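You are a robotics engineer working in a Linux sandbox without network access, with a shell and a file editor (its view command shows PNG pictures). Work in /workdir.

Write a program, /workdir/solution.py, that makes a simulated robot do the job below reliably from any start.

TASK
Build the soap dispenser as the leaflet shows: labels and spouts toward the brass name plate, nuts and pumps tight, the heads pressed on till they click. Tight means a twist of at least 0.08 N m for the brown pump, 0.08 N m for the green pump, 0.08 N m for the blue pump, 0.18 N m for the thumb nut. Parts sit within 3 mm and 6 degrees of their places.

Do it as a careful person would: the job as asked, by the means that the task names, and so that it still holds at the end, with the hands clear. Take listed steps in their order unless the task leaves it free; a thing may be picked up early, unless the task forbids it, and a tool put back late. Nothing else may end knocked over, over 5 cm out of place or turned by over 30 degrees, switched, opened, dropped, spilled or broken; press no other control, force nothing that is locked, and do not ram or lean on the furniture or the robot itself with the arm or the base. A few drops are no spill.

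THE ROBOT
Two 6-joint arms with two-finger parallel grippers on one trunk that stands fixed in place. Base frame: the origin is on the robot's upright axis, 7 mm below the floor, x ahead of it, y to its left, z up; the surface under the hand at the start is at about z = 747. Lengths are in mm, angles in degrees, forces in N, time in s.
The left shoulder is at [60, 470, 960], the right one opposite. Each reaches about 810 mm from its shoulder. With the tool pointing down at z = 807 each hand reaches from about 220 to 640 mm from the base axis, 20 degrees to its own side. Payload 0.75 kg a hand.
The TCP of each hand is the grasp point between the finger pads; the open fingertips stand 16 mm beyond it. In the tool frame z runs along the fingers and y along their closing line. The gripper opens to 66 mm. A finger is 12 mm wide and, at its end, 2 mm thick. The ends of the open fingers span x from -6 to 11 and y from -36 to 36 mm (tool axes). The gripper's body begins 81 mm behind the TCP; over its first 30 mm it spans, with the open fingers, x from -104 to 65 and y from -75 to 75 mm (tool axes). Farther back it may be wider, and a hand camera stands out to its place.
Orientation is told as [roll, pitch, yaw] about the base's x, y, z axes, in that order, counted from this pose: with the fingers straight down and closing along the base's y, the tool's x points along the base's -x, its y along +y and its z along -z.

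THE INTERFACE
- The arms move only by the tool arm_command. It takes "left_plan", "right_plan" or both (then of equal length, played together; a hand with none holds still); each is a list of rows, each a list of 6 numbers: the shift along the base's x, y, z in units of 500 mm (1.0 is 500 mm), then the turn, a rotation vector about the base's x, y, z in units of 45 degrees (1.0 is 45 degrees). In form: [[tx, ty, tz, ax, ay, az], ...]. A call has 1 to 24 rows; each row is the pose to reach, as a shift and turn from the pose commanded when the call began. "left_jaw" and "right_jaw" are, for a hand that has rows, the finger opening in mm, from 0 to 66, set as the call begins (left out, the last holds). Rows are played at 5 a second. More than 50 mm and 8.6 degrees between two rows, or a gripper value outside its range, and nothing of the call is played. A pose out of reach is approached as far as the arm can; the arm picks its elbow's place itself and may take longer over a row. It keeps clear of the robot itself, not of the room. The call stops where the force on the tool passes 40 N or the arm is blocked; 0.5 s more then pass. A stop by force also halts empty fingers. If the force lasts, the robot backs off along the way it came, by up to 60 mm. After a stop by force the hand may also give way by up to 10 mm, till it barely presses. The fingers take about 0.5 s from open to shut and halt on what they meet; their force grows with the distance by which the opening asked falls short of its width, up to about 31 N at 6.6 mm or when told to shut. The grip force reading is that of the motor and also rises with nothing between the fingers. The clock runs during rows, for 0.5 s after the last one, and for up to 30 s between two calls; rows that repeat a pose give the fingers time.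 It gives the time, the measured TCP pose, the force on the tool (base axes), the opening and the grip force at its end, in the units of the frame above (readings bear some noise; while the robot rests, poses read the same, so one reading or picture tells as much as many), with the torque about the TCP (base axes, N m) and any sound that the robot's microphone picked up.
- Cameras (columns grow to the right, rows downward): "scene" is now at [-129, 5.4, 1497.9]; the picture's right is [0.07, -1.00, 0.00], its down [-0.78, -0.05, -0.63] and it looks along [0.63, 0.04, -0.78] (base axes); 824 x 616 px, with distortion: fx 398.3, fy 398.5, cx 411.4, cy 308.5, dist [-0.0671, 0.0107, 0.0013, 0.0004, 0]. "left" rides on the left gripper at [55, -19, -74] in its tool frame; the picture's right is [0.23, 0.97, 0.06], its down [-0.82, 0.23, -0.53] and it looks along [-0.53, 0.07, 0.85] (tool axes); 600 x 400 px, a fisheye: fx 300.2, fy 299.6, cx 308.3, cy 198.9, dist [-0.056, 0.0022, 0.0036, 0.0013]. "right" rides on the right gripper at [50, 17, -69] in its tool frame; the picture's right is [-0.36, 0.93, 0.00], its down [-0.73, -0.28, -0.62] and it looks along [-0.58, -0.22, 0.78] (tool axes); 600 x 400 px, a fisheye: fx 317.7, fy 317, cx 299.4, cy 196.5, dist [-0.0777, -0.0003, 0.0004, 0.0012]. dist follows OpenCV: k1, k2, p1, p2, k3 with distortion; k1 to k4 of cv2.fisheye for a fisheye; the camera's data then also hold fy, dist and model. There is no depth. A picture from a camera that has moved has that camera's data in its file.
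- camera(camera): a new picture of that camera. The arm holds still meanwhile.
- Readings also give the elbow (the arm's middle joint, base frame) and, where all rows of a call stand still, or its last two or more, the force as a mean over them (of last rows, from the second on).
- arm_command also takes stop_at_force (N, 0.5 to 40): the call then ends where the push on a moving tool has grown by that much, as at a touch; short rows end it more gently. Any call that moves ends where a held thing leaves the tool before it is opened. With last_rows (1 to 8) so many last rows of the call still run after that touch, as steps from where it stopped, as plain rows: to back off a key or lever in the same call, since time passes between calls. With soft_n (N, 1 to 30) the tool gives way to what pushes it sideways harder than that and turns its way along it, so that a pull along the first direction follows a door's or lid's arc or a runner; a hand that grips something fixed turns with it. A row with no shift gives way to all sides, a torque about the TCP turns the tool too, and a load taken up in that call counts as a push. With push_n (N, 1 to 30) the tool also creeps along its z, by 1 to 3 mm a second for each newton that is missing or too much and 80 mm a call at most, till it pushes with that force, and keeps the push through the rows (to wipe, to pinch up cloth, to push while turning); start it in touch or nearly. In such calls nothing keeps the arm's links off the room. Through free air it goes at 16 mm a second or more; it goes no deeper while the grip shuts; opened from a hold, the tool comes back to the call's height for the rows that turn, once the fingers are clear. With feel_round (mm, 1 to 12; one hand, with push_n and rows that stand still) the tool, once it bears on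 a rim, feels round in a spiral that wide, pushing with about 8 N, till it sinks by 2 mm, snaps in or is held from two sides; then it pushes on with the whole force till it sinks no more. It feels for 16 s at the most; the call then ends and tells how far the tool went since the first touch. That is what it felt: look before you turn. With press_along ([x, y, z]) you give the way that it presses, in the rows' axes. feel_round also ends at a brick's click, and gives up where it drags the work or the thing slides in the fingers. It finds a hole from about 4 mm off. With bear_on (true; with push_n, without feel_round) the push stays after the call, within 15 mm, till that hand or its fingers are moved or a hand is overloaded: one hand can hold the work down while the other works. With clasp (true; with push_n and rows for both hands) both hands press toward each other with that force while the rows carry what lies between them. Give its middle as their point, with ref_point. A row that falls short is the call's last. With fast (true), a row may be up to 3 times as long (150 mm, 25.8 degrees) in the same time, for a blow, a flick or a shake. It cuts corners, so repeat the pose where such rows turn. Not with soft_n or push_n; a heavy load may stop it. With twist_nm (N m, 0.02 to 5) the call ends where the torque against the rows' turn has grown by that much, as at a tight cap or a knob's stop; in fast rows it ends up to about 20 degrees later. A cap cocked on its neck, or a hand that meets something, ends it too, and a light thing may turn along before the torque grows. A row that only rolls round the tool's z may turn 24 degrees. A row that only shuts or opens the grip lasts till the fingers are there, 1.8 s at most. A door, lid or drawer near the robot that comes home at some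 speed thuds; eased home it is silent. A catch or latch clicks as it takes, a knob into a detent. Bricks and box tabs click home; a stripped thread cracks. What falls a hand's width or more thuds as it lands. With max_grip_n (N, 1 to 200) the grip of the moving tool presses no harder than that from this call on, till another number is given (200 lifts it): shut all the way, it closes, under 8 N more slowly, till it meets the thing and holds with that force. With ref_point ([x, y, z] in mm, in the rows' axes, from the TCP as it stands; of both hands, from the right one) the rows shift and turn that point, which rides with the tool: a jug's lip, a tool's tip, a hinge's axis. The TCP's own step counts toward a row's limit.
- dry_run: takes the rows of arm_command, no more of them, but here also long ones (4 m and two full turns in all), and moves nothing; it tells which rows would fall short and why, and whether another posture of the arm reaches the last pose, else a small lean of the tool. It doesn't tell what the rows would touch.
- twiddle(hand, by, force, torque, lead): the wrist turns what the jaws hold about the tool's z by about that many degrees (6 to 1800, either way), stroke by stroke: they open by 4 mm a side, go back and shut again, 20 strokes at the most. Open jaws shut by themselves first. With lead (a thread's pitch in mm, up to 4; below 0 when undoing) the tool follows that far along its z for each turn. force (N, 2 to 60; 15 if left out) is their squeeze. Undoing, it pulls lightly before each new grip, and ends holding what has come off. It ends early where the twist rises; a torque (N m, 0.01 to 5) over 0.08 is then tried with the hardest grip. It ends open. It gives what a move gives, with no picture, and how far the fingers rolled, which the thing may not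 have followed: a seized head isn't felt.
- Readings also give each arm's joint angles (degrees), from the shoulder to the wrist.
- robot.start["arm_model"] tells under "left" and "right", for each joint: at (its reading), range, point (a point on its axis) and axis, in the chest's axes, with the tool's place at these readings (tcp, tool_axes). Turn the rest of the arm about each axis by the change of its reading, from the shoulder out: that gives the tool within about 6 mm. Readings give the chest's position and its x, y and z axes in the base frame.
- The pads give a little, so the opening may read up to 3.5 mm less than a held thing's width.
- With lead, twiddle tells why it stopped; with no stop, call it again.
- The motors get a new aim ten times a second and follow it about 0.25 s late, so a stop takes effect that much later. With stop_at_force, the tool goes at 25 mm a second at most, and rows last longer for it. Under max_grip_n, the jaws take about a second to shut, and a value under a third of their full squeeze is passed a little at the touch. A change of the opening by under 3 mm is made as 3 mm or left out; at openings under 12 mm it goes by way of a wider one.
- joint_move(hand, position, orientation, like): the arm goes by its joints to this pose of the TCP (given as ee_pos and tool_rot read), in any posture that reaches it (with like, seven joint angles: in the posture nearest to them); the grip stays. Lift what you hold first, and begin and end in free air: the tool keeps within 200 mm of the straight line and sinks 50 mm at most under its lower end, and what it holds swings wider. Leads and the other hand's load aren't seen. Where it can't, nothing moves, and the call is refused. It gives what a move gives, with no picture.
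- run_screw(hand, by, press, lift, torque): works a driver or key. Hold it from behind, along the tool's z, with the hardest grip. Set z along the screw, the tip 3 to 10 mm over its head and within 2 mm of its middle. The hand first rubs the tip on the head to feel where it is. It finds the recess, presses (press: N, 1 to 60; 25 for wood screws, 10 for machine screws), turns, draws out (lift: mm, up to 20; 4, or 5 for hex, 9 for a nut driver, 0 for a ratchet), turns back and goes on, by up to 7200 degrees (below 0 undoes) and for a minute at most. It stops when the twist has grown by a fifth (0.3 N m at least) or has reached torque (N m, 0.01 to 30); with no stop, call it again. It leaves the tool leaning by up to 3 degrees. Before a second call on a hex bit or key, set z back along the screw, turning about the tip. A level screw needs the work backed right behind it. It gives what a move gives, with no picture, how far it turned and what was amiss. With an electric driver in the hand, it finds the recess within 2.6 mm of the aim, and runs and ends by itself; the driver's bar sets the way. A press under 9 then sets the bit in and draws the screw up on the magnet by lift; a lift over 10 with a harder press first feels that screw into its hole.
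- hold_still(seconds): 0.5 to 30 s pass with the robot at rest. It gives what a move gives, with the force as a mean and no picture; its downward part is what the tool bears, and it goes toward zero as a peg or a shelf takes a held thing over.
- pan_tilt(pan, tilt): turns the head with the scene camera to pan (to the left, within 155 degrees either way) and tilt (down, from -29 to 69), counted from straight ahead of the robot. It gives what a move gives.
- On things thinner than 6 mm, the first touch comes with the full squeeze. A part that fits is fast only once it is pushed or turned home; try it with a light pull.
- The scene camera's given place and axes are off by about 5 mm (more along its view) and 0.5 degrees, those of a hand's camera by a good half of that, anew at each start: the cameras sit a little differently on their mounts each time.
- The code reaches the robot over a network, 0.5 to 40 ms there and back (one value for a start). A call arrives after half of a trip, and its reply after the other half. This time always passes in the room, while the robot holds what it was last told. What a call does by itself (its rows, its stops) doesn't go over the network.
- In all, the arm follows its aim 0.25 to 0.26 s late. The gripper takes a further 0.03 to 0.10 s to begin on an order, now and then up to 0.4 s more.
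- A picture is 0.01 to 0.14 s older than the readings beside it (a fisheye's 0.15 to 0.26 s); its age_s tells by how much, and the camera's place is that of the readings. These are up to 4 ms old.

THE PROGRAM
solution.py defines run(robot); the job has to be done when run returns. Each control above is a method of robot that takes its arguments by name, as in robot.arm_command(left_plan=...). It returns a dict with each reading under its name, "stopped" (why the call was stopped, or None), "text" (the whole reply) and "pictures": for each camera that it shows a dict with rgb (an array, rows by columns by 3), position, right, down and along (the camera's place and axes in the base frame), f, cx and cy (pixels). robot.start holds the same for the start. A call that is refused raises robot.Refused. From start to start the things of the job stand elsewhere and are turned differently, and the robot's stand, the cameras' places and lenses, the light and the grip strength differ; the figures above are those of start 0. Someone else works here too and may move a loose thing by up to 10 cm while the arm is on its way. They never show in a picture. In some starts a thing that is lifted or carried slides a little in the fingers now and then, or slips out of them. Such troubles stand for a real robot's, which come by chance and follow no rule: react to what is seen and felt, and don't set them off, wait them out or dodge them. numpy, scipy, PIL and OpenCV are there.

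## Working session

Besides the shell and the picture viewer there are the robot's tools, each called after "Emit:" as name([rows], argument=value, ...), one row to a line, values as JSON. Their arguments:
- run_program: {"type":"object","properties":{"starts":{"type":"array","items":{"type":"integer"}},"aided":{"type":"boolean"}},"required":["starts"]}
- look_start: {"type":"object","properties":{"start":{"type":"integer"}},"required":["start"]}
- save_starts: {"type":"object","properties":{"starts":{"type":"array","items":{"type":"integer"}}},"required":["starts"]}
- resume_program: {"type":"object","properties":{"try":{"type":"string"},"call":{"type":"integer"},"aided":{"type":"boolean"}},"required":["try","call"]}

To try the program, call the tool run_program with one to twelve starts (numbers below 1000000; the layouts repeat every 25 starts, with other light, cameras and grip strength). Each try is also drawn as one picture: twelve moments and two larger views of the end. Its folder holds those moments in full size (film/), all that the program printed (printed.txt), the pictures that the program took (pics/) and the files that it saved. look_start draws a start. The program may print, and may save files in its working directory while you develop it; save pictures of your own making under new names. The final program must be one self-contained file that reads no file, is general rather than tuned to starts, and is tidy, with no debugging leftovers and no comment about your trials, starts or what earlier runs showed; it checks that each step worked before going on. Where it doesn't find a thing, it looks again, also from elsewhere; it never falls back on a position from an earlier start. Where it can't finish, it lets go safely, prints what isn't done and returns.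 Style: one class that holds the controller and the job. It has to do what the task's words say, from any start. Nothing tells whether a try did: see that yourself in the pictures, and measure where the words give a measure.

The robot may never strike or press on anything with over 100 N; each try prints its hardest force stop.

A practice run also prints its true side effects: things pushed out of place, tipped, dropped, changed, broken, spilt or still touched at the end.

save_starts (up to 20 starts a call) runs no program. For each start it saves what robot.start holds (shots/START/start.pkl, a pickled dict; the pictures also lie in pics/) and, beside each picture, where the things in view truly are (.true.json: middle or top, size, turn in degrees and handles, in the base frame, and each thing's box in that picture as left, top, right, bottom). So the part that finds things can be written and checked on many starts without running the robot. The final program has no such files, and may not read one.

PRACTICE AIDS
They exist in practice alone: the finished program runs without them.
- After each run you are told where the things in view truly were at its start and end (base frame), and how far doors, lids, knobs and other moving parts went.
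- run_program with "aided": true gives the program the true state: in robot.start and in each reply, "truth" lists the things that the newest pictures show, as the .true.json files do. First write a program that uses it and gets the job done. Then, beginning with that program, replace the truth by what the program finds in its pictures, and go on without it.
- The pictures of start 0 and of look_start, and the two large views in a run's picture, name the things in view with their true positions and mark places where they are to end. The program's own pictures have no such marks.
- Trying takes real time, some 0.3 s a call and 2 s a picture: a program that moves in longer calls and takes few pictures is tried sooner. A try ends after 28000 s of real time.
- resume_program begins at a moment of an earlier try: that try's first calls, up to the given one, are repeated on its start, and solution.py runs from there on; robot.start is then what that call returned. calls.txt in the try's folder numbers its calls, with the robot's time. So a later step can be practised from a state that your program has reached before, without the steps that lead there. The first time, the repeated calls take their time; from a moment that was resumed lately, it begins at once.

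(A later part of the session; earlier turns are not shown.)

View /workdir/runs/039_start35/o/0829.jpg

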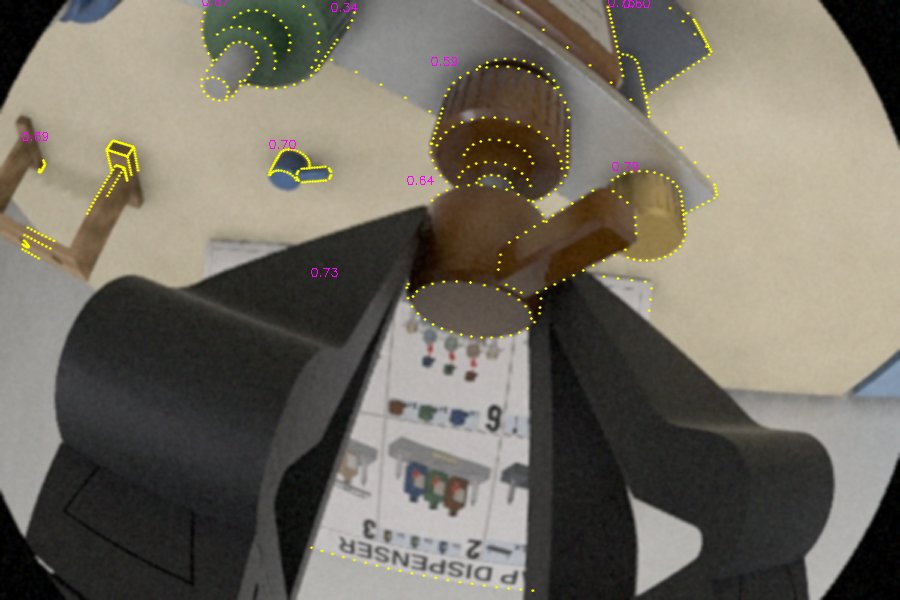

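```bash
cd /workdir; for r in 27 28 32 33 35 41 42 47 49 61; do echo == $r; ./lq 039_start$r | grep -A1 'seated' | grep -v '^--' | paste - - | sed -E 's/\[[0-9]+\] +truly/ T/' | grep -E 'pump|head|bar' | cut -c1-150; done | head -90
```

```text
== 27
[337] seated lock bar [-0.22 -0.63 -0.16 -0.4 0.01 -0.02] 76 92	 T [ 0.58 0.8 -0.5 0. 0.15]
[681] seated brown pump [-0.62 0.37 1.18 -0.12 0.12 -4.81] 73 76	 T [ 0.28 0.76 0.19 0. -0. ]
[769] seated green pump [-0.92 0.4 1.25 -0.32 0.04 -3.43] 69 80	 T [ 0.38 -0.2 -0. 0. 0. ]
[858] seated blue pump [-0.22 0.25 0.88 -0.39 0.16 -6.9 ] 76 76	 T [-0.2 0.09 -0.21 0. -0. ]
[924] seated brown head [-0.06 0.47 1.93 -0.22 0.54 -0.91] 61 79	 T [-0.02 -0.09 0.21 3. 0.06]
[957] seated green head [-0.35 0.18 0.18 0.02 -0.05 -0.12] 69 75	 T [ 0.52 -0.24 -0. 2. -0.89]
[1238] seated blue head [-0.04 0.33 0.35 -0.04 -0.52 -1.03] 64 71	 T [ 0.79 -1.11 -0.2 1. -1.82]
== 28
[201] seated lock bar [-0.22 0.47 -0.32 -0.11 0.91 0.02] 65 88	 T [-1.37 -1. 0.5 0. 0.17]
[576] seated brown pump [-0.49 -0.71 1.55 -0.22 0.46 8.07] 67 77	 T [-0.31 0.51 0.93 0. -0. ]
[679] seated green pump [ 0.08 -1.05 1.81 -0.19 0.16 -10.15] 63 71	 T [-0.15 -0.07 1. 0. -0. ]
[781] seated blue pump [ 2.28 0.19 1.18 -0.15 0.3 -1.33] 61 64	 T [-0.76 0.63 1.08 0. 0. ]
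[868] seated brown head [ 0.44 0.24 -0.09 -0.23 0.12 1.2 ] 58 63	 T [-0.15 -0.27 -0.1 1. 1.34]
[921] seated green head [-0.3 0.15 1.73 1.11 -0.58 2.92] 57 70	 T [-0.35 0.15 -0. 0. 4.27]
[1003] seated blue head [0.12 0.07 0.94 0.41 0.14 1.51] 59 67	 T [-0.56 0.71 0.08 0. 2.16]
== 32
[370] seated lock bar [-0.33 1.17 -1.45 0.12 0.62 0.05] 84 84	 T [0.06 0.3 0.5 0. 0.23]
[670] seated brown pump [ 0.22 0.07 2.82 0.07 -0.14 -7.89] 70 76	 T [ 0.17 1.04 1.01 0. -0. ]
[747] seated green pump [ 2.79 -3.93 2.08 0.13 -0.12 -10.97] 67 72	 T [-0.84 0.75 1. 0. -0. ]
[749] seated green pump [ 2.98 -5.16 1.99 0.15 -0.14 -10.98] 60 72	 T [-0.84 0.74 1. 0. -0. ]
[842] seated blue pump [ 0.25 0.54 2.2 0.17 -0.15 -9.5 ] 69 79	 T [-0.41 1.1 1.01 0. 0. ]
[877] seated brown head [ 0.22 0.43 0.47 -0.19 0.11 0.42] 73 73	 T [ 0.11 -0.12 -0.01 0. 0.09]
[938] seated green head [ 0.27 0.21 0.41 -0.17 0.82 1.16] 73 78	 T [0.37 0.06 0. 0. 1.11]
[970] seated blue head [ 0.51 0.36 0.53 -0.59 -0.16 -1.37] 69 73	 T [-0.19 0.1 1. 1. -0.95]
== 33
[236] seated lock bar [-0.37 -0.22 -0.71 -0.04 -0.17 -0.01] 77 92	 T [-0.97 -0.26 0.5 0. -0.29]
[772] seated brown pump [ 0.31 -0.38 0.96 0.34 0.17 2.99] 72 72	 T [-0.27 0.44 0.93 0. 0. ]
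[856] seated green pump [ 0.85 -0.18 1.78 0.11 0.27 5.42] 66 71	 T [-0.14 0.1 1. 0. 0. ]
[963] seated blue pump [-0.18 -0.11 1.74 -0.1 0.18 5.13] 70 77	 T [-0.03 -0.22 1.08 0. -0. ]
[1060] seated brown head [ 0.47 -0.03 0.48 0.44 0.42 0.24] 74 74	 T [-0.11 0.17 0.92 1. 0.8 ]
[1150] seated green head [ 0.56 0.07 -0.26 -0.43 -0.17 0.22] 59 71	 T [ 0.02 -0.31 1. 0. 0.86]
[1234] seated blue head [0.44 0.3 0.07 0.46 0.03 1.4 ] 71 73	 T [-0.37 0.04 1.07 0. 0.7 ]
== 35
[224] seated lock bar [-0.36 0.32 -0.47 -0.09 0.16 -0.1 ] 77 90	 T [ 0.09 -0.41 -0.5 0. -0.17]
[586] seated brown pump [-0.33 0.17 1.49 -0. 0.28 7.53] 71 76	 T [ 0.42 -1. 0.08 0. -0. ]
[669] seated green pump [-0.95 -0.71 1.91 -0.02 0.29 -9.41] 63 75	 T [ 0.15 -0.12 -0. 0. 0. ]
[767] seated blue pump [-0.61 0.29 2.69 0.04 -0.02 -9.29] 78 80	 T [ 0.78 0.97 -0.07 0. 0. ]
== 41
[366] seated lock bar [-0.35 -0.91 1.09 -0.24 -0.01 0.63] 64 88	 T [ 1.34 0.45 0.5 0. -0.01]
[687] seated brown pump [-0.41 0.56 2.79 -0.29 0.04 -4.96] 68 78	 T [-1.5 -1. 1.03 0. -0. ]
[811] seated green pump [ 0.33 -0.45 0.64 -0.24 0.24 -8.58] 59 69	 T [ 0.1 -0.24 1. 0. 0. ]
[946] seated blue pump [-0.03 -0.16 0.55 -0.4 -0.09 -7.14] 62 77	 T [-0.02 -1.07 0.92 0. 0. ]
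[1039] seated brown head [-0.35 0.2 0.03 -0.35 -0.47 0.28] 55 77	 T [ 0.02 -0.92 0.07 1. 0.43]
[1124] seated green head [ 0.1 0. 0.02 -0.14 0.03 0.77] 54 65	 T [ 0.35 -0.9 -0. 0. 0.18]
[1166] seated blue head [-0.42 -0.18 -0.14 -0.98 0.62 -0.98] 65 67	 T [-0.51 -1.54 -0.12 3. -0.79]
== 42
[319] seated lock bar [-0.67 -0.29 -0.3 0.06 -0.1 0.01] 77 90	 T [-0.23 -1.31 0.5 0. 0.65]
[619] seated brown pump [ 0.19 0.11 2.35 -0.08 0.37 4.01] 72 79	 T [-0.43 -1.33 0.96 0. -0. ]
[713] seated green pump [ 0.08 -0.66 1.07 -0.22 0.21 -14.39] 79 79	 T [-0.04 -0.3 1. 0. 0. ]
[788] seated blue pump [ 0.01 0.24 0.98 0.18 0.23 11.06] 78 81	 T [-0.85 -0.03 1.02 0. -0. ]
[848] seated brown head [-0.01 0.12 1.01 0.29 -0.08 1.53] 73 74	 T [ 0.03 -0.87 -0.02 0. 1.55]
[885] seated green head [-0.44 -0.07 0.6 -0.08 0.3 -0.86] 71 71	 T [-0.58 -1.01 -0. 1. 0.71]
[918] seated blue head [-0.01 0.02 0.38 -0.54 0.13 1.76] 64 68	 T [-0.6 -0.02 1.01 2. 2.78]
== 47
[385] seated lock bar [ 0.01 0.27 -0.61 0.12 -0.06 0.13] 83 92	 T [ 0.07 -0.14 0.5 0. 0.3 ]
[722] seated brown pump [-0.29 0.05 1.68 -0.18 0.21 -3.16] 69 75	 T [ 0.2 -0.45 1.02 0. -0. ]
[811] seated green pump [-0.27 0.41 1.92 -0.33 0.12 -1.89] 69 78	 T [ 0.06 -0.49 1. 0. -0. ]
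[896] seated blue pump [-0.14 0.46 2.04 -0.54 -0.18 -0.84] 72 77	 T [-0.11 -0.45 0.98 0. -0. ]
[926] seated brown head [0.19 0.12 0.64 0.5 0.27 0.63] 67 73	 T [-0.21 -0.65 1.02 2. 0.99]
[981] seated green head [ 0.24 0.05 0.65 -0.21 0. -0.48] 65 72	 T [-0.13 -0.6 1. 1. -0.26]
[1021] seated blue head [-0.08 -0.43 0.54 -0.27 0.01 -1.07] 64 75	 T [-0.07 -0.75 0.95 1. -1.22]
== 49
[329] seated lock bar [-1.57 1.3 0.12 -0.05 0.15 -0.22] 82 90	 T [ 1.3 -0.81 0.5 0. -0.63]
[620] seated brown pump [ 0. 0.3 1.99 0.07 -0.04 -6.66] 74 76	 T [-0.42 0.57 1.08 0. 0. ]
[789] seated green pump [ 0.71 -0.84 1.55 -0.1 0.1 -8.55] 78 79	 T [ 0.17 -0.14 1. 0. 0. ]
[886] seated blue pump [ 5.78 -1.5 1.45 0.2 -0.22 -3.62] 80 81	 T [-0.38 -0.12 0.88 0. -0. ]
[888] seated blue pump [ 5.91 -1.66 1.26 0.16 -0.19 -3.64] 67 81	 T [-0.38 -0.2 0.88 0. 0. ]
[923] seated brown head [ 0.15 -0.03 0.41 -0.27 -0.13 1.08] 74 76	 T [ 0.26 -0.26 1.12 0. 0.28]
[978] seated green head [-0.15 0.14 0.65 0.02 0.32 0.17] 77 77	 T [ 0.86 0.02 1. 0. -0.72]
[1038] seated blue head [-0.57 1. 0.28 -0.4 0.65 2.53] 78 79	 T [ 1.24 -1.53 0.86 0. 1.41]
== 61
[373] seated lock bar [-0.26 0.37 -0.52 0.17 -0.09 -0.02] 84 84	 T [ 0.94 -0.11 0.5 0. -0.45]
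[721] seated brown pump [ 0.33 -0.03 1.77 0.08 -0.04 -7.74] 78 78	 T [-0.47 -0.48 0.96 0. -0. ]
[806] seated green pump [-0.47 -0.69 2.01 0.08 0.11 -3.47] 58 71	 T [-0.08 -0.18 1. 0. 0. ]
[887] seated blue pump [-0.34 0.1 1.86 0.14 0.09 1.05] 72 80	 T [ 0.3 0.31 1.05 0. -0. ]
[930] seated brown head [ 0.1 0.55 1.05 0.02 -0.01 -1.4 ] 67 70	 T [-0.48 -0.2 1.94 3. -1.03]
[963] seated green head [ 0.33 0.13 1.54 -0.01 -0.01 0.25] 56 67	 T [-0.39 -0.75 1. 1. -0.09]
[1024] seated blue head [ 0.17 0.01 0.48 -0.17 0.7 -0.42] 61 77	 T [ 0.05 -0. 1.04 0. 0.15]
```

```bash
cd /workdir; cat src/30_vision.py
```

```text
# Pictures

def camera_pose(picture):
    left, _, right = np.linalg.svd(np.c_[picture["right"], picture["down"], picture["along"]])
    pose = shift(picture["position"])
    pose[:3, :3] = left @ right
    return pose


def make_view(picture):
    return Record(image=cv2.GaussianBlur(picture["rgb"].astype(np.float32), (0, 0), 0.7),
                  focal=np.array([picture["f"], picture["fy"]]),
                  centre=np.array([picture["cx"], picture["cy"]]),
                  lens=np.array(picture["dist"], float), fisheye=picture["model"] == "fisheye",
                  pose=camera_pose(picture))


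def project(view, points):
    local, k = carry(invert(view.pose), points), view.lens
    if view.fisheye:
        radius = np.maximum(length(local[..., :2]), 1e-9)
        angle = np.arctan2(radius, local[..., 2])
        bent = angle * np.polyval([*k[::-1], 1], np.minimum(angle ** 2, 2))
        return local[..., :2] * (bent / radius)[..., None] * view.focal + view.centre
    flat = local[..., :2] / np.maximum(local[..., 2:], 1)
    square = np.minimum(np.sum(flat ** 2, -1, keepdims=True), 2.5)
    bent = flat * (np.polyval([k[4], k[1], k[0], 1], square) + 2 * flat @ k[[[3], [2]]])
    return (bent + square * k[[3, 2]]) * view.focal + view.centre


def rays(view, pixels):
    matrix = np.r_[np.c_[np.diag(view.focal), view.centre], [Z]]
    undistort = cv2.fisheye.undistortPoints if view.fisheye else cv2.undistortPoints
    flat = undistort(np.reshape(pixels, (-1, 1, 2)).astype(float), matrix, view.lens)[:, 0]
    return unit(np.c_[flat, np.ones(len(flat))]) @ view.pose[:3, :3].T


def inside(view, pixels):
    size = np.array(view.image.shape[1::-1])
    good = np.all((pixels > 3) & (pixels < size - 4), -1)
    return good & (length(pixels - size / 2) < 0.48 * size[0]) if view.fisheye else good


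def sample(image, pixels):
    if not pixels.size:
        return np.zeros(pixels.shape[:-1] + image.shape[2:])
    where = pixels.reshape(-1, pixels.shape[-2], 2).astype(np.float32)
    values = cv2.remap(image, where, None, cv2.INTER_LINEAR)
    return values.reshape(pixels.shape[:-1] + image.shape[2:])


def cells(view, pixels):
    """Row and column of each pixel; those outside fall on the picture's blank border."""
    height, width = view.image.shape[:2]
    whole = np.clip(pixels + 0.5, 0, (width - 1, height - 1)).astype(int)
    return whole[..., 1], whole[..., 0]


def hidden(solids, eye, points):
    """Which points a solid hides from the eye."""
    planes = solids.reshape(-1, 4).astype(np.float32)
    start = (planes[:, :3] @ eye + planes[:, 3]).astype(np.float32)
    end = points.astype(np.float32) @ planes[:, :3].T + planes[:, 3]
    crossing = start / np.where(start == end, 1e-9, start - end)
    enter = np.where(start > 0, np.where(end > 0, 2, crossing), 0)
    leave = np.where((start <= 0) & (end > 0), crossing, 1)
    size = (len(points), len(solids), SIDES + 2)
    return np.any(enter.reshape(size).max(-1) < leave.reshape(size).min(-1), -1)


def sight(view, solids, points, normals):
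    """How well the view shows each point of a surface, from 0 to 1."""
    ray = view.pose[:3, 3] - points
    quality = np.clip(2 * np.sum(unit(ray) * normals, -1) - 0.4, 0, 1)
    quality *= np.minimum(view.focal[0] / length(ray), 1) * inside(view, project(view, points))
    quality[quality > 0] *= ~hidden(solids, view.pose[:3, 3], points[quality > 0])
    return quality


def outline(edges, eye):
    """Where the edge samples lie as seen from the eye, and which of them show."""
    point, along, face, other = np.split(edges[:, :12], 4, 1)
    radius, kind = edges[:, 12], edges[:, 13]
    ray = unit(eye - point)
    one, two = np.sum(face * ray, -1), np.sum(other * ray, -1)
    outward = unit(np.cross(along, ray))
    sign = np.where(kind == FLANK, 1, np.sign(np.sum((face + other) * outward, -1)))
    shows = np.select([kind == SILHOUETTE, kind == CREASE, kind == OPENING],
                      [one * two < 0, np.maximum(one, two) > 0, one > 0.08], True)
    return point + outward * (sign * radius)[..., None], shows


def visible(view, body, pose, screens):
    """The samples of a body that show in the picture, past the solids in front of it."""
    eye = carry(invert(pose), view.pose[:3, 3])
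    solids = np.r_[placed(body.solids, pose, -0.6), screens]

    def clear(points, shows):
        points = carry(pose, points)
        shows &= inside(view, project(view, points))
        shows[shows] = ~hidden(solids, view.pose[:3, 3], points[shows])
        return shows

    return shape([body.edges[clear(*outline(body.edges, eye))]],
                 [body.skin[clear(body.skin[:, :3], footprint(body.skin, eye) > 0)]])


def footprint(skin, eye):
    """The solid angle of each skin sample. Glancing faces mirror the room and count less."""
    ray = eye - skin[:, :3]
    facing = np.sum(unit(ray) * skin[:, 3:6], -1)
    return skin[:, 6] * np.maximum(facing - 0.25, 0) / np.sum(ray ** 2, -1)


def trace(view, edges, pose):
    """Edge samples in the room and in the picture, with their normals and weights there."""
    points = carry(pose, outline(edges, carry(invert(pose), view.pose[:3, 3]))[0])
    pixels = project(view, points)
    along = project(view, points + edges[:, 3:6] @ pose[:3, :3].T * 0.1) - pixels
    weight = np.minimum(length(along) * edges[:, 14] * 10 / 4, 1)
    return points, pixels, unit(along[:, ::-1] * (-1, 1)), weight


def match(view, pixels, normals, reach):
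    """How far the picture's edges lie along the normals, and how sure each one is."""
    offsets = np.arange(-np.ceil(2.5 * reach) - 2, np.ceil(2.5 * reach) + 2.1, 0.5)
    colours = sample(view.image, pixels[:, None] + normals[:, None] * offsets[:, None])
    slope = length(colours[:, 2:] - colours[:, :-2])
    before, middle, after = slope[:, :-2], slope[:, 1:-1], slope[:, 2:]
    fine = 0.25 * (before - after) / np.minimum(before - 2 * middle + after, -1e-6)
    places = offsets[2:-2] + np.clip(fine, -0.5, 0.5)
    votes = ((middle > before) & (middle >= after)) * (middle ** 2 / (middle ** 2 + 50)) ** 2
    votes = votes * np.sqrt(middle / 20) * np.exp(-0.5 * (places / reach) ** 2)
    total = votes.sum(-1)
    return np.sum(votes * places, -1) / (total + 1e-9), total / (total + 0.15)


def slopes(view, points, pixels, normals, pivot):
    """How far each edge moves along its normal for a step of its body about the pivot."""
    moved = project(view, points + 0.1 * np.eye(3)[:, None]) - pixels
    gradient = np.sum(moved * normals, -1).T * 10
    return np.c_[gradient, np.radians(np.cross(points - pivot, gradient))]


# Colour. A tint is the log of red over green, of blue over green and of the brightness. The
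# table's is counted from its own mean in each camera, and all others from the robot's grey deck,
# which takes out the light and the camera's cast. Each paint has a mean tint, a tolerance, and
# the paints that it can't be told from.

PAINTS = {
    TABLE: ((0, 0, -0.15), (0.025, 0.03, 0.25), [LABEL]),
    LABEL: ((0.05, -0.13, 0.92), (0.04, 0.07, 0.2), [TABLE, PALE]),
    PALE: ((0.02, -0.075, 0.97), (0.04, 0.07, 0.25), [LABEL]),
    SLATE: ((-0.015, -0.02, 0.17), (0.037, 0.065, 0.3), []),
    BLACK: ((0.02, -0.05, -0.83), (0.06, 0.1, 0.35), [SLATE]),
    BRASS: ((0.2, -0.72, 0.25), (0.055, 0.18, 0.55), []),
    WOOD: ((0.255, -0.39, 0.32), (0.055, 0.09, 0.35), [BROWN, BRASS]),
    BROWN: ((0.4, -0.42, 0.12), (0.11, 0.17, 0.35), [WOOD]),
    GREEN: ((-0.21, -0.33, 0.3), (0.11, 0.09, 0.35), []),
    BLUE: ((-0.24, 0.2, 0.27), (0.12, 0.13, 0.35), []),
}


def tints(colours):
    return np.log(colours + 4) @ np.float32([[1, 0, 1 / 3], [-1, -1, 1 / 3], [0, 1, 1 / 3]])


def appraise(view, table_tint, deck_contrast):
    """Maps the evidence for each paint (-1 to 1) and for edges, by their doubled angle."""
    height, width = view.image.shape[:2]
    valid = inside(view, grid(range(height), range(width))[:, ::-1]).reshape(height, width)
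    tint = np.moveaxis(tints(view.image) - np.float32(table_tint), -1, 0).copy()
    distance, view.paints = np.empty((2, len(PAINTS), height, width), np.float32)
    for paint, (mean, tolerances, _) in PAINTS.items():
        centres = np.float32(mean + deck_contrast * (paint != TABLE))
        distance[paint] = np.sqrt(sum(((channel - centre) / tolerance) ** 2 for
                                      channel, centre, tolerance in zip(tint, centres, tolerances)))
    for paint, (_, _, akin) in PAINTS.items():
        rivals = [other for other in PAINTS if other != paint and other not in akin]
        nearest = np.minimum(distance[rivals].min(0), 5)
        view.paints[paint] = np.clip(nearest - distance[paint], -1, 1) * valid
    glare = valid & (tint[2] > -0.35) & (distance[TABLE] > 2.5)
    view.paints[SLATE:] = np.maximum(view.paints[SLATE:], np.where(glare, 0.15, -1))
    across, down = cv2.Sobel(view.image, -1, 1, 0) / 8, cv2.Sobel(view.image, -1, 0, 1) / 8
    power = np.sum(across ** 2 + down ** 2, -1) + 40
    grain = np.dstack([np.sum(down ** 2 - across ** 2, -1), -2 * np.sum(across * down, -1)])
    grain *= (valid / power)[..., None]
    view.grain = 0.6 * (cv2.GaussianBlur(grain, (0, 0), 0.8) + cv2.GaussianBlur(grain, (0, 0), 3))


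def likeness(view, body, paint, poses):
    """How well the picture suits the body at each pose: in colour, border and edges."""
    points, shows = outline(body.edges, carry(invert(poses), view.pose[:3, 3])[..., None, :])
    pixels = project(view, carry(poses, points))
    along = project(view, carry(poses, points + body.edges[:, 3:6])) - pixels
    span, (u, v) = shows * length(along) * body.edges[:, 14], np.moveaxis(unit(along), -1, 0)
    grain = view.grain[cells(view, pixels)]
    edges = grain[..., 0] * (u * u - v * v) + grain[..., 1] * 2 * u * v
    one, other = (view.paints[paint][cells(view, pixels + np.stack([-v, u], -1) * side)]
                  for side in (-2.5, 2.5))
    return (0.3 * colouring(view, body, poses)
            + np.sum(span * (0.5 * edges + 0.1 * abs(one - other)), -1) / (span.sum(-1) + 1e-9))


def colouring(view, body, poses, paint=None):
    """The mean evidence for the skin's own paints, or for another one."""
    area = footprint(body.skin, carry(invert(poses), view.pose[:3, 3])[..., None, :])
    where = cells(view, project(view, carry(poses, body.skin[:, :3])))
    evidence = view.paints[(paint or body.skin[:, 7].astype(int), *where)]
    return np.sum(area * evidence, -1) / (area.sum(-1) + 1e-12)


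def climb(score, poses, jitter, random):
    """Improves the best of the poses by random steps, which the jitter matrix shapes."""
    scores = score(poses)
    for count, scale in zip((24, 16, 10, 6, 4, 3, 2, 2, 1), np.geomspace(1, 0.08, 9)):
        poses = poses[np.argsort(-scores)[:count]]
        steps = random.normal(0, scale, (len(poses), 12 + 80 // count, 6)) @ jitter
        steps[:, 0] = 0
        trials = nudge(poses[:, None], steps)
        scores = score(trials)
        poses, scores = trials[np.arange(len(poses)), scores.argmax(1)], scores.max(1)
    return poses[0]


def edge_pull(view, edges, pose, reach):
    """What the edges tell about a step of their body, allowing for the model's own errors."""
    points, pixels, normals, weight = trace(view, edges, pose)
    offsets, sure = match(view, pixels, normals, reach)
    rates = slopes(view, points, pixels, normals, pose[:3, 3])
    weighted = rates.T * weight * sure / (0.6 * reach) ** 2
    ray = points.mean(0) - view.pose[:3, 3]
    size = 2 * length(points - points.mean(0)).mean() + 1
    errors = np.diag(np.repeat([0.1 + length(ray) / 1000, 10 / size], 3) ** 2)
    errors[:3, :3] += np.outer(ray, ray) * (0.5 * length(ray) / view.focal[0] / size) ** 2
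    lever = leverage(ROOM, shift(points.mean(0)), pose[:3, 3])
    damping = np.linalg.inv(np.eye(6) + weighted @ rates @ lever @ errors @ lever.T)
    return damping @ weighted @ rates, damping @ weighted @ offsets


def fit_edges(view, body, pose, expected, doubt, screens):
    """Draws a pose onto the picture's edges, held loosely to the expected one."""
    part = visible(view, body, pose, screens)
    if extent(view, part, pose) > 5:
        for reach in (2.5, 2, 1.5, 1.2, 1, 1, 1):
            weights, force = edge_pull(view, part.edges, pose, reach)
            pose = nudge(pose, np.linalg.solve(np.eye(6) + doubt @ weights,
                                               doubt @ force + gap(expected, pose)))
        part = visible(view, body, pose, screens)
    fit, seen = agreement(view, part, pose), share(view, part, body, pose)
    return Record(pose=pose, part=part, fit=fit, share=seen,
                  worth=fit * min(0.5 + seen, 1) * min(0.6 + extent(view, part, pose) / 100, 1))


def extent(view, body, pose):
    """The length of the edges in the picture, in stretches of four pixels."""
    return trace(view, body.edges, pose)[3].sum()


def agreement(view, body, pose):
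    """Near 1 where the visible samples find both their colour and their edges."""
    _, pixels, normals, weight = trace(view, body.edges, pose)
    if weight.sum() < 5:
        return 0
    across = np.c_[normals[:, 1] ** 2 - normals[:, 0] ** 2, -2 * normals.prod(-1)]
    aligned = np.sum(unit(view.grain[cells(view, pixels)]) * across, -1) > 0.5
    edges = np.average(match(view, pixels, normals, 0.8)[1] * aligned, weights=weight)
    return edges * np.clip(0.6 + colouring(view, body, pose), 0, 1)


def share(view, part, whole, pose):
    """How much of the side that faces the camera is in sight."""
    eye = carry(invert(pose), view.pose[:3, 3])
    return footprint(part.skin, eye).sum() / (footprint(whole.skin, eye).sum() + 1e-12)


def marking(view, body, paint, pose, screens):
    """Pixels that speak for the label or name plate at this pose; negative if against it.

    The mark is told by its paint, or by how its hue differs from the face around it.
    """
    face = shape(skin=[body.skin[body.skin[:, 4] == -1]], solids=body.solids)
    face = visible(view, face, pose, screens).skin
    mark, around = face[np.isin(face[:, 7], MARKS)], face[face[:, 7] == paint]
    if min(len(mark), len(around)) < 6:
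        return 0
    hues = [np.median(tints(sample(view.image, project(view, carry(pose, part[:, :3])))), 0)[:2]
            for part in (mark, around)]
    expected = np.subtract(PAINTS[int(mark[0, 7])][0], PAINTS[paint][0])[:2]
    contrast = (hues[0] - hues[1]) @ expected / (expected @ expected)
    area = footprint(mark, carry(invert(pose), view.pose[:3, 3])).sum() * view.focal.prod()
    return area * np.clip(4 * contrast - 1.2, colouring(view, shape(skin=[mark]), pose), 1)


def blank(view, bodies):
    """A copy of the view without the colour that these bodies account for."""
    mask = np.zeros(view.image.shape[:2], np.uint8)
    for body, pose, paint in bodies:
        skin = body.skin[body.skin[:, 7] == paint]
        points = carry(pose, skin[:, :3])
        radii = 1.5 + 0.7 * np.sqrt(skin[:, 6]) * view.focal[0] / length(points - view.pose[:3, 3])
        for pixel, radius in zip(project(view, points).clip(-99, 9999).round(), radii):
            cv2.circle(mask, pixel.astype(int), int(radius), 1, -1)
    return altered(view, paints=np.where(mask, np.minimum(view.paints, 0), view.paints))


def in_area(thing, points):
    """Whether the thing may be at these points. The leaflet stands behind the work."""
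    low, high = ((500, -600), (1100, 600)) if thing.kind == "leaflet" else ((165, -760), (950, 680))
    return np.all((points[..., :2] > low) & (points[..., :2] < high), -1)


def grazing(view, points):
    """Whether the camera sees these points from too far and low to tell what is there."""
    ray = view.pose[:3, 3] - points
    return length(ray[..., :2]) > 150 + 1.8 * ray[..., 2]


def guesses(view, thing, rests, yaws, screens, random):
    """Resting poses that each put some of the thing's paint on a pixel of that paint."""
    mask = view.paints[thing.paint] > 0.5
    if mask.sum() < 12:
        return np.zeros((0, 4, 4))
    _, blobs, stats, _ = cv2.connectedComponentsWithStats(mask.astype(np.uint8))
    odds = np.maximum(stats[blobs[mask], cv2.CC_STAT_AREA], 100) ** -0.3
    ray = rays(view, random.choice(np.argwhere(mask)[:, ::-1], 12000, p=odds / odds.sum()))
    poses = turn(Z, random.uniform(*yaws, len(ray))) @ random.choice(rests, len(ray))
    spots = random.choice(thing.shape.skin[thing.shape.skin[:, 7] == thing.paint, :3], len(ray))
    spots, eye = carry(poses, spots[:, None])[:, 0], view.pose[:3, 3]
    hits = eye + ray * ((spots - eye)[:, 2] / np.minimum(ray[:, 2], -1e-3))[:, None]
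    fine = np.flatnonzero(in_area(thing, hits) & ~grazing(view, hits))[:3000]
    fine = fine[~hidden(screens, eye, hits[fine])][:1500]
    return shift(hits[fine] - spots[fine]) @ poses[fine]
```

```bash
cd /workdir; for d in runs/03[569]_start*; do r=$(basename $d); ./lq $r | awk -v r=$r '/BEGIN/{p=$3" "$4} /sunk/{s=$0; getline t} /pulled/{print r, p, "|", s, "|", t, "|", $0}' ; done | sed -E 's/\[[0-9]+\] +(truly|pulled)/\1/g' | cut -c1-260
```

```text
035_start1 blue pump | [726] sunk [ 0.74 1.03 110.48 0.17 -0.22 -0.17] [11.5, 8.9, 1.4] | truly [ -2.39 -0.61 109.2 1. -0. ] | pulled [ 0.2 -0.28 8.46 0.12 0.02 -0.22] [-12.1, -9.5, -3.2]
035_start1 brown head | [821] sunk [-0.72 -2.16 4.52 -0.96 0.43 -0.67] [0.0, -1.9, -1.4] | truly [ 1.44 -2.09 4.8 1. -1.58] | pulled [-0.17 -1.73 0.69 -0.38 0.22 -0.08] [3.0, 6.0, -7.6]
035_start10 second nut | [393] sunk [ 2.47 0. 5.93 0.35 3.67 -0.01] [-0.9, 0.7, 5.7] | truly [-0.42 0.99 6.38 5. 0. ] | pulled [-1.04 1.43 5.46 0.11 0.08 0.27] [3.1, -3.4, -4.7]
035_start11 lock bar | [311] sunk [ 1.36 1.99 12.85 0.2 -0.3 -0.1 ] [-0.7, -1.5, 14.2] | truly [-1.84 2.59 14.49 0. 0.06] | pulled [-1.04 -0.66 3.42 -0.09 0.11 0.13] [0.9, 0.6, -7.8]
035_start4 green head | [876] sunk [-1.22 -2.19 10.07 4.19 -0.47 -1.45] [6.7, 10.3, 1.3] | truly [-3.26 -3.69 9.98 3. -3.2 ] | pulled [-0.48 -1.81 4.9 -0.5 0.03 0.06] [0.7, 1.2, -4.5]
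035_start8 brown bottle | [155] sunk [ 0.57 -1.13 22.19 -0.03 -0.12 -0.33] [-0.5, 1.4, 10.3] | truly [-1.58 -0.35 21.87 0. -0.15] | pulled [ 0.52 -0.38 7.5 -0.1 0.19 -0.1 ] [0.0, -0.6, -5.8]
035_start8 second nut | [491] sunk [ 2.69 -1.63 5.01 -0.19 -0.37 0.06] [4.2, -2.9, 7.4] | truly [-0.23 -0.71 6.73 0. -0. ] | pulled [-0.43 0.21 6.42 -0.09 -0.07 -0.01] [-0.4, 0.6, -5.2]
035_start8 second nut | [500] sunk [ 2.85 -2.08 4.58 -0.22 -0.2 0.38] [4.5, -1.2, 3.1] | truly [-0.23 -0.82 6.73 0. -0. ] | pulled [ 1.52 -0.52 7.52 -0.16 -0.14 -0.02] [0.6, -0.9, -5.4]
035_start8 brown head | [913] sunk [ 1.71 -0.2 2.03 0.78 0.65 -0.34] [-1.0, 0.0, 0.4] | truly [ 0.91 2.55 1.93 2. -0.57] | pulled [-0.28 0.7 0.59 0.39 0.46 -0.25] [2.4, -3.0, -7.7]
035_start8 brown head | [940] sunk [-9.34 5.8 5.46 0.59 1.17 1.41] [7.1, -9.4, -10.0] | truly [-0.81 6.28 3. 1. 3. ] | pulled [-5.13 3.03 0.37 1.05 0.89 0.42] [6.6, -7.0, -19.4]
035_start8 brown head | [967] sunk [-12.84 11.42 6.36 1.54 2.24 0.08] [3.4, -12.4, -12.4] | truly [2.66 0.22 5. 3. 5. ] | pulled [2.14 7.44 8.61 0.27 0.19 0.27] [1.3, -4.2, -18.1]
035_start9 brown pump | [459] sunk [ 1.41 4.79 111.85 1.29 0.25 -0.58] [3.8, 4.5, 8.6] | truly [ -2.94 -8.78 112.31 2. 0. ] | pulled [ 1.04 -0.66 6.04 -0.05 -0.21 -0.05] [4.3, 5.7, -3.4]
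035_start9 brown pump | [486] sunk [ 2.13 2.93 13.41 1.07 -0.18 -0.65] [5.7, 5.6, 5.3] | truly [-0.36 -0.86 13.3 2. -0. ] | pulled [ 1.6 0.49 9.95 0.22 -0.76 -0.1 ] [1.9, 3.2, -5.2]
035_start9 blue pump | [687] sunk [ -0.61 0.29 111.65 0.24 -0.09 0.38] [4.2, 20.8, 0.9] | truly [ -2.82 -1.2 111.7 4. 0. ] | pulled [-1.35 -0.91 12.24 0.11 0.24 0.39] [0.5, 0.2, -5.2]
035_start9 blue pump | [698] sunk [ 2.04 -0.5 111.34 -0.46 -0.71 0.26] [-1.6, -8.5, 5.0] | truly [ -4.79 -1.16 111.7 4. -0. ] | pulled [ 0.3 -0.42 3.25 -0.55 0.13 0.03] [-2.3, -15.7, -3.0]
035_start9 blue pump | [707] sunk [ 5.64 2.09 111.13 0.19 -1.52 0.27] [1.3, 12.1, 11.5] | truly [ -5.77 -2.15 111.7 3. 0. ] | pulled [ 0.3 -0.99 4.87 -0.17 -0.05 -0.16] [0.8, 5.3, -3.4]
036_start13 second nut | [481] sunk [ 1.32 -0.95 5.89 -0.29 -0.53 0.27] [2.7, -3.1, 2.8] | truly [-0.25 1.36 6.94 0. 0. ] | pulled [-1.16 1.77 -0.33 0.6 0.68 0.06] [3.8, -3.0, -11.7]
036_start13 brown pump | [607] sunk [-0.23 2.11 14.09 0.82 0.43 0.13] [2.3, -0.4, 9.0] | truly [ 1.9 3.71 13.76 2. 0. ] | pulled [-0.41 0.13 4.82 0.24 -0.05 0.07] [2.0, 3.9, -4.7]
036_start13 brown pump | [616] sunk [ 0.49 1.07 13.94 0.62 0.27 0.02] [-3.0, -4.1, 8.5] | truly [ 1.03 0.67 13.77 1. 0. ] | pulled [ 0.5 -0.61 6.89 -0.07 -0.16 0.16] [1.1, 1.3, -4.9]
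036_start13 brown pump | [627] sunk [ 1. 0.33 14.33 0.45 0.44 -0.56] [-4.4, -4.8, 8.2] | truly [ 1.02 0.67 13.77 1. 0. ] | pulled [ 0.59 0.11 5.41 -0.17 0.36 -0.25] [1.2, 2.5, -5.2]
036_start13 brown pump | [638] sunk [ 0.12 1.31 13.94 0.59 0.92 -0.02] [-4.5, -7.9, 10.3] | truly [ 0.77 2.06 12.76 2. 0. ] | pulled [-0.16 -0.08 5.3 -0.2 0.24 -0.04] [0.6, 2.3, -4.7]
036_start15 blue bottle | [169] sunk [-1.17 -0.62 22.99 -1.85 2.62 -0.33] [1.9, -0.8, 12.3] | truly [ 2.93 0.44 21.94 5. 0.66] | pulled [-3.11 1.6 3.37 0.66 0.45 -0.31] [0.6, -0.7, -5.4]
036_start17 blue bottle | [199] sunk [ 3.68 -3.08 23.86 -0.67 -0.5 0.05] [1.1, -0.6, 15.8] | truly [ 1.23 2.67 23.92 1. 0.95] | pulled [ 0.47 -0.62 6.06 -0.19 -0.15 -0.11] [2.4, -2.2, -4.5]
036_start19 green bottle | [215] sunk [ 1.04 -2.31 21.64 -0.4 -0.27 0.09] [0.7, -2.9, 10.6] | truly [ 1.25 -0.34 22. 1. -0.46] | pulled [-0.25 -0.09 6.99 -0.14 -0.01 0.05] [0.6, -0.7, -5.6]
036_start21 brown pump | [556] sunk [ 0.9 1.13 13.13 0.05 -0.69 0.2 ] [-0.1, -0.3, 7.8] | truly [-2.21 0.38 12.91 0. -0. ] | pulled [-0.05 0.61 5.09 0.27 0.4 -0.24] [0.3, 1.4, -5.1]
036_start21 blue pump | [753] sunk [ 0.7 3.1 13.63 0.77 0.11 -0.78] [-0.2, -3.3, 12.2] | truly [-3.15 -0.69 14.08 2. 0. ] | pulled [-0.38 -0.45 3.08 -0.12 0.3 0.11] [2.4, 1.7, -3.9]
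036_start22 first nut | [427] sunk [-2.55 -3.81 8.63 -7.52 2.41 0.57] [-0.2, -2.9, 8.6] | truly [1.73 4.66 7.23 0. 0. ] | pulled [0.88 1.18 5.22 0.4 0.02 0.03] [0.7, -4.4, -5.9]
036_start23 first nut | [367] sunk [ 2.19 -1.12 6.04 -1.9 -2.74 0.22] [15.0, -1.9, -0.1] | truly [ 0.5 2.21 6.5 0. -0. ] | pulled [ 0.82 2.02 8.52 0.07 -0.24 0.08] [2.6, -0.2, -6.2]
036_start23 blue head | [1113] sunk [ 4.25 -0.86 12.74 -0.66 -1.35 0.32] [0.1, 0.0, -1.7] | truly [-0.34 3.8 13.06 1. 2.73] | pulled [ 0.96 -0.36 12.65 -0.14 -0.43 -0.2 ] [-10.4, 4.3, -3.6]
039_start27 blue bottle | [294] sunk [ 2.83 -2.17 24.24 -0.91 -0.24 0.21] [-2.7, 5.3, 14.7] | truly [-1.87 2.74 22.81 1. 0.25] | pulled [-0.61 0.5 6.97 0.2 0.05 0.05] [0.1, 0.6, -5.8]
039_start27 blue pump | [793] sunk [ 2.29 3.25 111.51 -0.15 -1.49 1.06] [0.1, 6.8, 11.5] | truly [ -6. -3.44 111.81 3. -0. ] | pulled [ 0.24 -0.35 8.06 0.28 -0.12 -0.1 ] [1.5, 1.1, -5.5]
039_start30 brown pump | [619] sunk [ 4.37 3.58 113.99 0.67 -0.95 0.11] [1.2, 4.7, 9.8] | truly [ -9.03 -8.02 112.91 1. 0. ] | pulled [-0.83 -0.48 5.2 -0.45 0.1 -0.16] [0.8, -0.2, -3.6]
039_start30 brown pump | [628] sunk [ -2.29 -2.31 114.19 -2.53 2.1 -0.34] [3.3, 6.4, 8.6] | truly [ -6.71 -9.58 111.91 4. -0. ] | pulled [-0.41 0.32 6.29 0.12 0.29 -0.21] [1.4, 2.0, -4.3]
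039_start30 brown pump | [637] sunk [ 3.37 2.81 113.83 0.81 -1.21 0.32] [1.9, 4.6, 10.2] | truly [ -7.88 -8.77 112.91 1. -0. ] | pulled [ 0.7 -0.89 5.78 -0.3 -0.2 0.07] [1.7, 2.6, -4.7]
039_start30 brown pump | [646] sunk [ -1.33 -2.76 113.29 -2.5 1.53 0.03] [1.9, 3.6, 9.0] | truly [ -6.71 -9.59 111.91 3. 0. ] | pulled [ 0.9 0.2 8.56 -0.23 -0.26 -0.23] [1.1, 0.4, -4.6]
039_start32 green bottle | [205] sunk [ 1.34 1.31 22.21 0.22 -0.5 0.07] [-1.1, -1.7, 7.6] | truly [ 0.04 0.1 22. 1. -0.78] | pulled [-1.51 -0.53 5.78 -0.15 0.51 0.22] [0.9, 0.8, -6.4]
039_start32 blue bottle | [289] sunk [ 0.55 1.15 23.12 0.27 -0.29 0.33] [-7.2, -7.6, 9.2] | truly [ 2.67 -0.75 21.93 1. 0.33] | pulled [ 1.41 1.54 8.34 0.18 -0.23 -0.02] [2.0, 1.2, -6.1]
039_start33 second nut | [385] sunk [ 0.19 1.97 5.76 5.4 -1.95 -0.19] [2.4, -3.4, 8.4] | truly [-0.45 -0.29 7.61 5. 0. ] | pulled [-0.52 0.14 6.57 0.25 0.06 0.12] [1.2, -0.9, -5.4]
039_start33 brown pump | [496] sunk [ 1.34 1.19 13.74 0.11 -0.68 0.34] [-1.4, -4.6, 9.0] | truly [ 0.57 0.89 13.93 5. 0. ] | pulled [-0.65 -0.76 1.44 -0.36 0.13 -0.31] [0.9, 1.7, -4.9]
039_start33 brown pump | [507] sunk [ 0.79 1.04 13.75 0.31 -0.71 0.15] [-1.8, -0.7, 7.9] | truly [ 0.56 0.9 13.93 4. 0. ] | pulled [-0.95 -0.66 3.58 -0.09 0.16 0. ] [1.0, 0.6, -6.3]
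039_start33 brown pump | [516] sunk [-0.22 0.33 13.51 -0.05 -0.59 0.62] [-2.8, -4.9, 8.7] | truly [-0.83 1.19 13.93 5. 0. ] | pulled [-0.61 0.05 5.64 -0.14 0.23 0.11] [1.1, 3.5, -5.2]
039_start33 brown pump | [525] sunk [ 0.59 0.9 14.4 -0.04 -1.03 0.55] [-3.3, -4.2, 8.8] | truly [-0.28 0.33 13.93 6. 0. ] | pulled [-0.14 0.64 4.89 0.05 0.01 -0.02] [2.1, 3.9, -5.9]
039_start33 brown pump | [534] sunk [ 0.09 0.26 14.42 -0.2 -0.64 0.4 ] [-1.5, -0.9, 9.5] | truly [-0.29 0.33 13.93 4. -0. ] | pulled [-0.12 -1.64 4.79 -0.66 0.04 -0. ] [1.3, 1.5, -5.4]
039_start33 brown pump | [545] sunk [-0.06 -0.47 14.73 0.24 -0.41 0.17] [-1.4, -1.7, 8.0] | truly [ 1.64 -0.83 13.93 1. 0. ] | pulled [ 0.04 0.99 8.37 -0.04 0.17 -0.21] [0.7, 1.6, -5.6]
039_start33 brown pump | [591] sunk [-0.11 0.02 13.33 -3.92 6.8 0.19] [-3.6, -4.2, 11.6] | truly [-0.26 0.2 13.94 5. -0. ] | pulled [-0.21 -0.59 0.02 -0.16 0.14 -0.08] [-0.1, 1.9, -4.2]
039_start33 brown pump | [608] sunk [ 2.45 -0.18 15.04 0.34 -0.74 0.09] [-2.5, -3.2, 6.9] | truly [ 1.38 -2.32 14.94 2. -0. ] | pulled [ 1.76 -1.73 2.58 -0.59 0.08 -0.15] [0.8, 1.7, -5.9]
039_start33 brown pump | [619] sunk [ 0.58 1.2 14.97 0.09 -0.59 0.07] [-3.9, -5.1, 8.7] | truly [ 0.58 0.73 13.94 6. -0. ] | pulled [ 0.27 -0.79 4.3 -0.59 0.08 -0.14] [0.7, 0.9, -5.3]
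039_start33 brown pump | [634] sunk [-0.14 -0.16 13.08 0.06 -0.96 0.27] [-3.1, -6.8, 8.2] | truly [-1.65 0.48 12.94 5. 0. ] | pulled [-1.1 -0.95 3.59 -0.57 0.08 0.14] [1.3, 1.5, -5.4]
039_start33 brown pump | [643] sunk [-1.18 0.76 13.87 -4.25 7.41 -0.01] [-2.5, -7.3, 8.7] | truly [ 0.57 0.73 13.94 5. 0. ] | pulled [ 0.04 0.41 6.11 -0.08 0.14 -0.08] [1.6, 1.2, -4.7]
039_start33 brown pump | [706] sunk [ 0.81 1.04 14.61 0.05 -0.65 0.67] [-2.4, -3.1, 8.4] | truly [ 1.66 -0.91 13.94 1. -0. ] | pulled [-0.84 0.72 7.09 -0.41 0.16 0.39] [0.9, 0.9, -5.7]
039_start33 brown pump | [715] sunk [ 0.51 1.92 14.6 0.5 -0.65 0.18] [-1.5, -1.9, 8.4] | truly [ 1.95 0.48 13.94 1. -0. ] | pulled [-0.18 0.68 7.63 0.06 0.1 0.07] [1.2, 1.8, -4.7]
039_start33 brown head | [1003] sunk [ -7.34 5.97 7.22 -11.5 -18.17 -10.12] [1.3, -2.2, 2.9] | truly [ 0.16 12.8 13.92 44. -12.19] | pulled [-1.51 1.35 3.08 0.24 0.44 -0.02] [-0.1, -0.2, -5.6]
039_start35 blue bottle | [167] sunk [ 0.67 -0.9 22.11 -0.09 -0.06 -0.14] [-7.9, 13.8, 9.6] | truly [ 1.58 0.7 21.96 0. 0.9 ] | pulled [-0.45 0.29 6.51 0.05 0.09 0.03] [1.5, -2.6, -5.2]
039_start35 brown head | [836] sunk [-2.88 1.27 11.28 0.48 -4.27 2.89] [0.7, -0.9, 1.1] | truly [ 0.8 -5.43 10.07 4. 3.45] | pulled [-1.26 2.12 2.74 0.87 0.51 0.02] [1.0, -0.4, -4.9]
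039_start41 brown pump | [624] sunk [ 0.07 1.21 13.34 0.42 -0.33 -0.09] [1.2, 0.2, 6.6] | truly [ 0.3 -1.71 13.01 1. -0. ] | pulled [-1.21 -0.47 4.63 -0.07 0.2 -0.18] [4.8, 6.9, -4.8]
039_start41 blue pump | [876] sunk [ 0.84 0.32 13.39 0.64 0.52 -0.38] [-9.5, -10.5, 7.7] | truly [-2.27 -1.15 12.94 0. 0. ] | pulled [-0.76 -1.26 6.71 -0.24 0.35 0.01] [3.1, 4.6, -5.3]
039_start41 blue pump | [887] sunk [-0.2 2.46 13.28 0.52 0.34 -0.24] [-9.3, -11.4, 8.8] | truly [-2.14 -3.37 12.94 0. -0. ] | pulled [-0.6 -0.63 6.93 -0.22 -0.07 0.04] [0.3, -0.4, -6.0]
039_start42 brown pump | [561] sunk [ 3.56 -1.14 14.38 0.69 -3.91 -0.05] [-2.6, 10.4, 8.4] | truly [ 1.52 -1.53 12.96 5. 0. ] | pulled [-0.06 0.3 3.25 0.04 0.21 0.06] [1.9, -12.7, -3.7]
039_start42 brown pump | [574] sunk [ 0.85 -1.28 13.63 -0.8 4.29 -0.52] [-5.1, 10.9, 7.7] | truly [ 0.94 0.66 12.97 3. -0. ] | pulled [ 1.23 -0.48 5.41 0.24 -0.07 0.17] [0.9, -1.4, -5.8]
039_start42 green pump | [645] sunk [ 3.62 0.05 112.85 -0.62 -1.18 0.99] [-2.6, 0.2, 12.7] | truly [ 0.08 5.47 112.02 4. -0. ] | pulled [-0.85 -1.97 0.68 -1.1 0.47 0.29] [1.5, 1.0, -4.2]
039_start42 green pump | [652] sunk [ 4.64 0.41 113.08 -0.17 -1.05 -0.04] [-2.3, 1.1, 8.9] | truly [ 0.28 6.45 112.02 4. 0. ] | pulled [ 0.37 0.14 7.02 -0.06 -0.09 0.06] [1.3, 0.6, -5.3]
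039_start47 brown bottle | [268] sunk [ 3.15 -0.8 24.53 -0.03 -0.63 -0.42] [-0.3, -0.8, 13.3] | truly [-0.74 2.71 25. 2. 0.27] | pulled [ 0. 0.22 5.56 0.21 0.04 -0.05] [7.9, -7.2, -3.0]
039_start49 blue bottle | [266] sunk [ 0.33 -1.48 20.63 -0.26 -0.29 -0.24] [-0.4, 1.8, 5.3] | truly [ 1.97 0.73 23.96 2. -0.43] | pulled [-1.34 -0.03 6.25 0.1 0.32 0.03] [0.5, -2.1, -5.4]
039_start49 blue bottle | [277] sunk [-1.48 -1.95 21.45 0.2 2.06 -0.3 ] [-0.3, 0.0, 5.7] | truly [-0.17 1.35 22.95 3. -0.43] | pulled [-0.55 -0.6 4.65 -0.08 0.11 0.25] [1.9, -2.2, -6.2]
```

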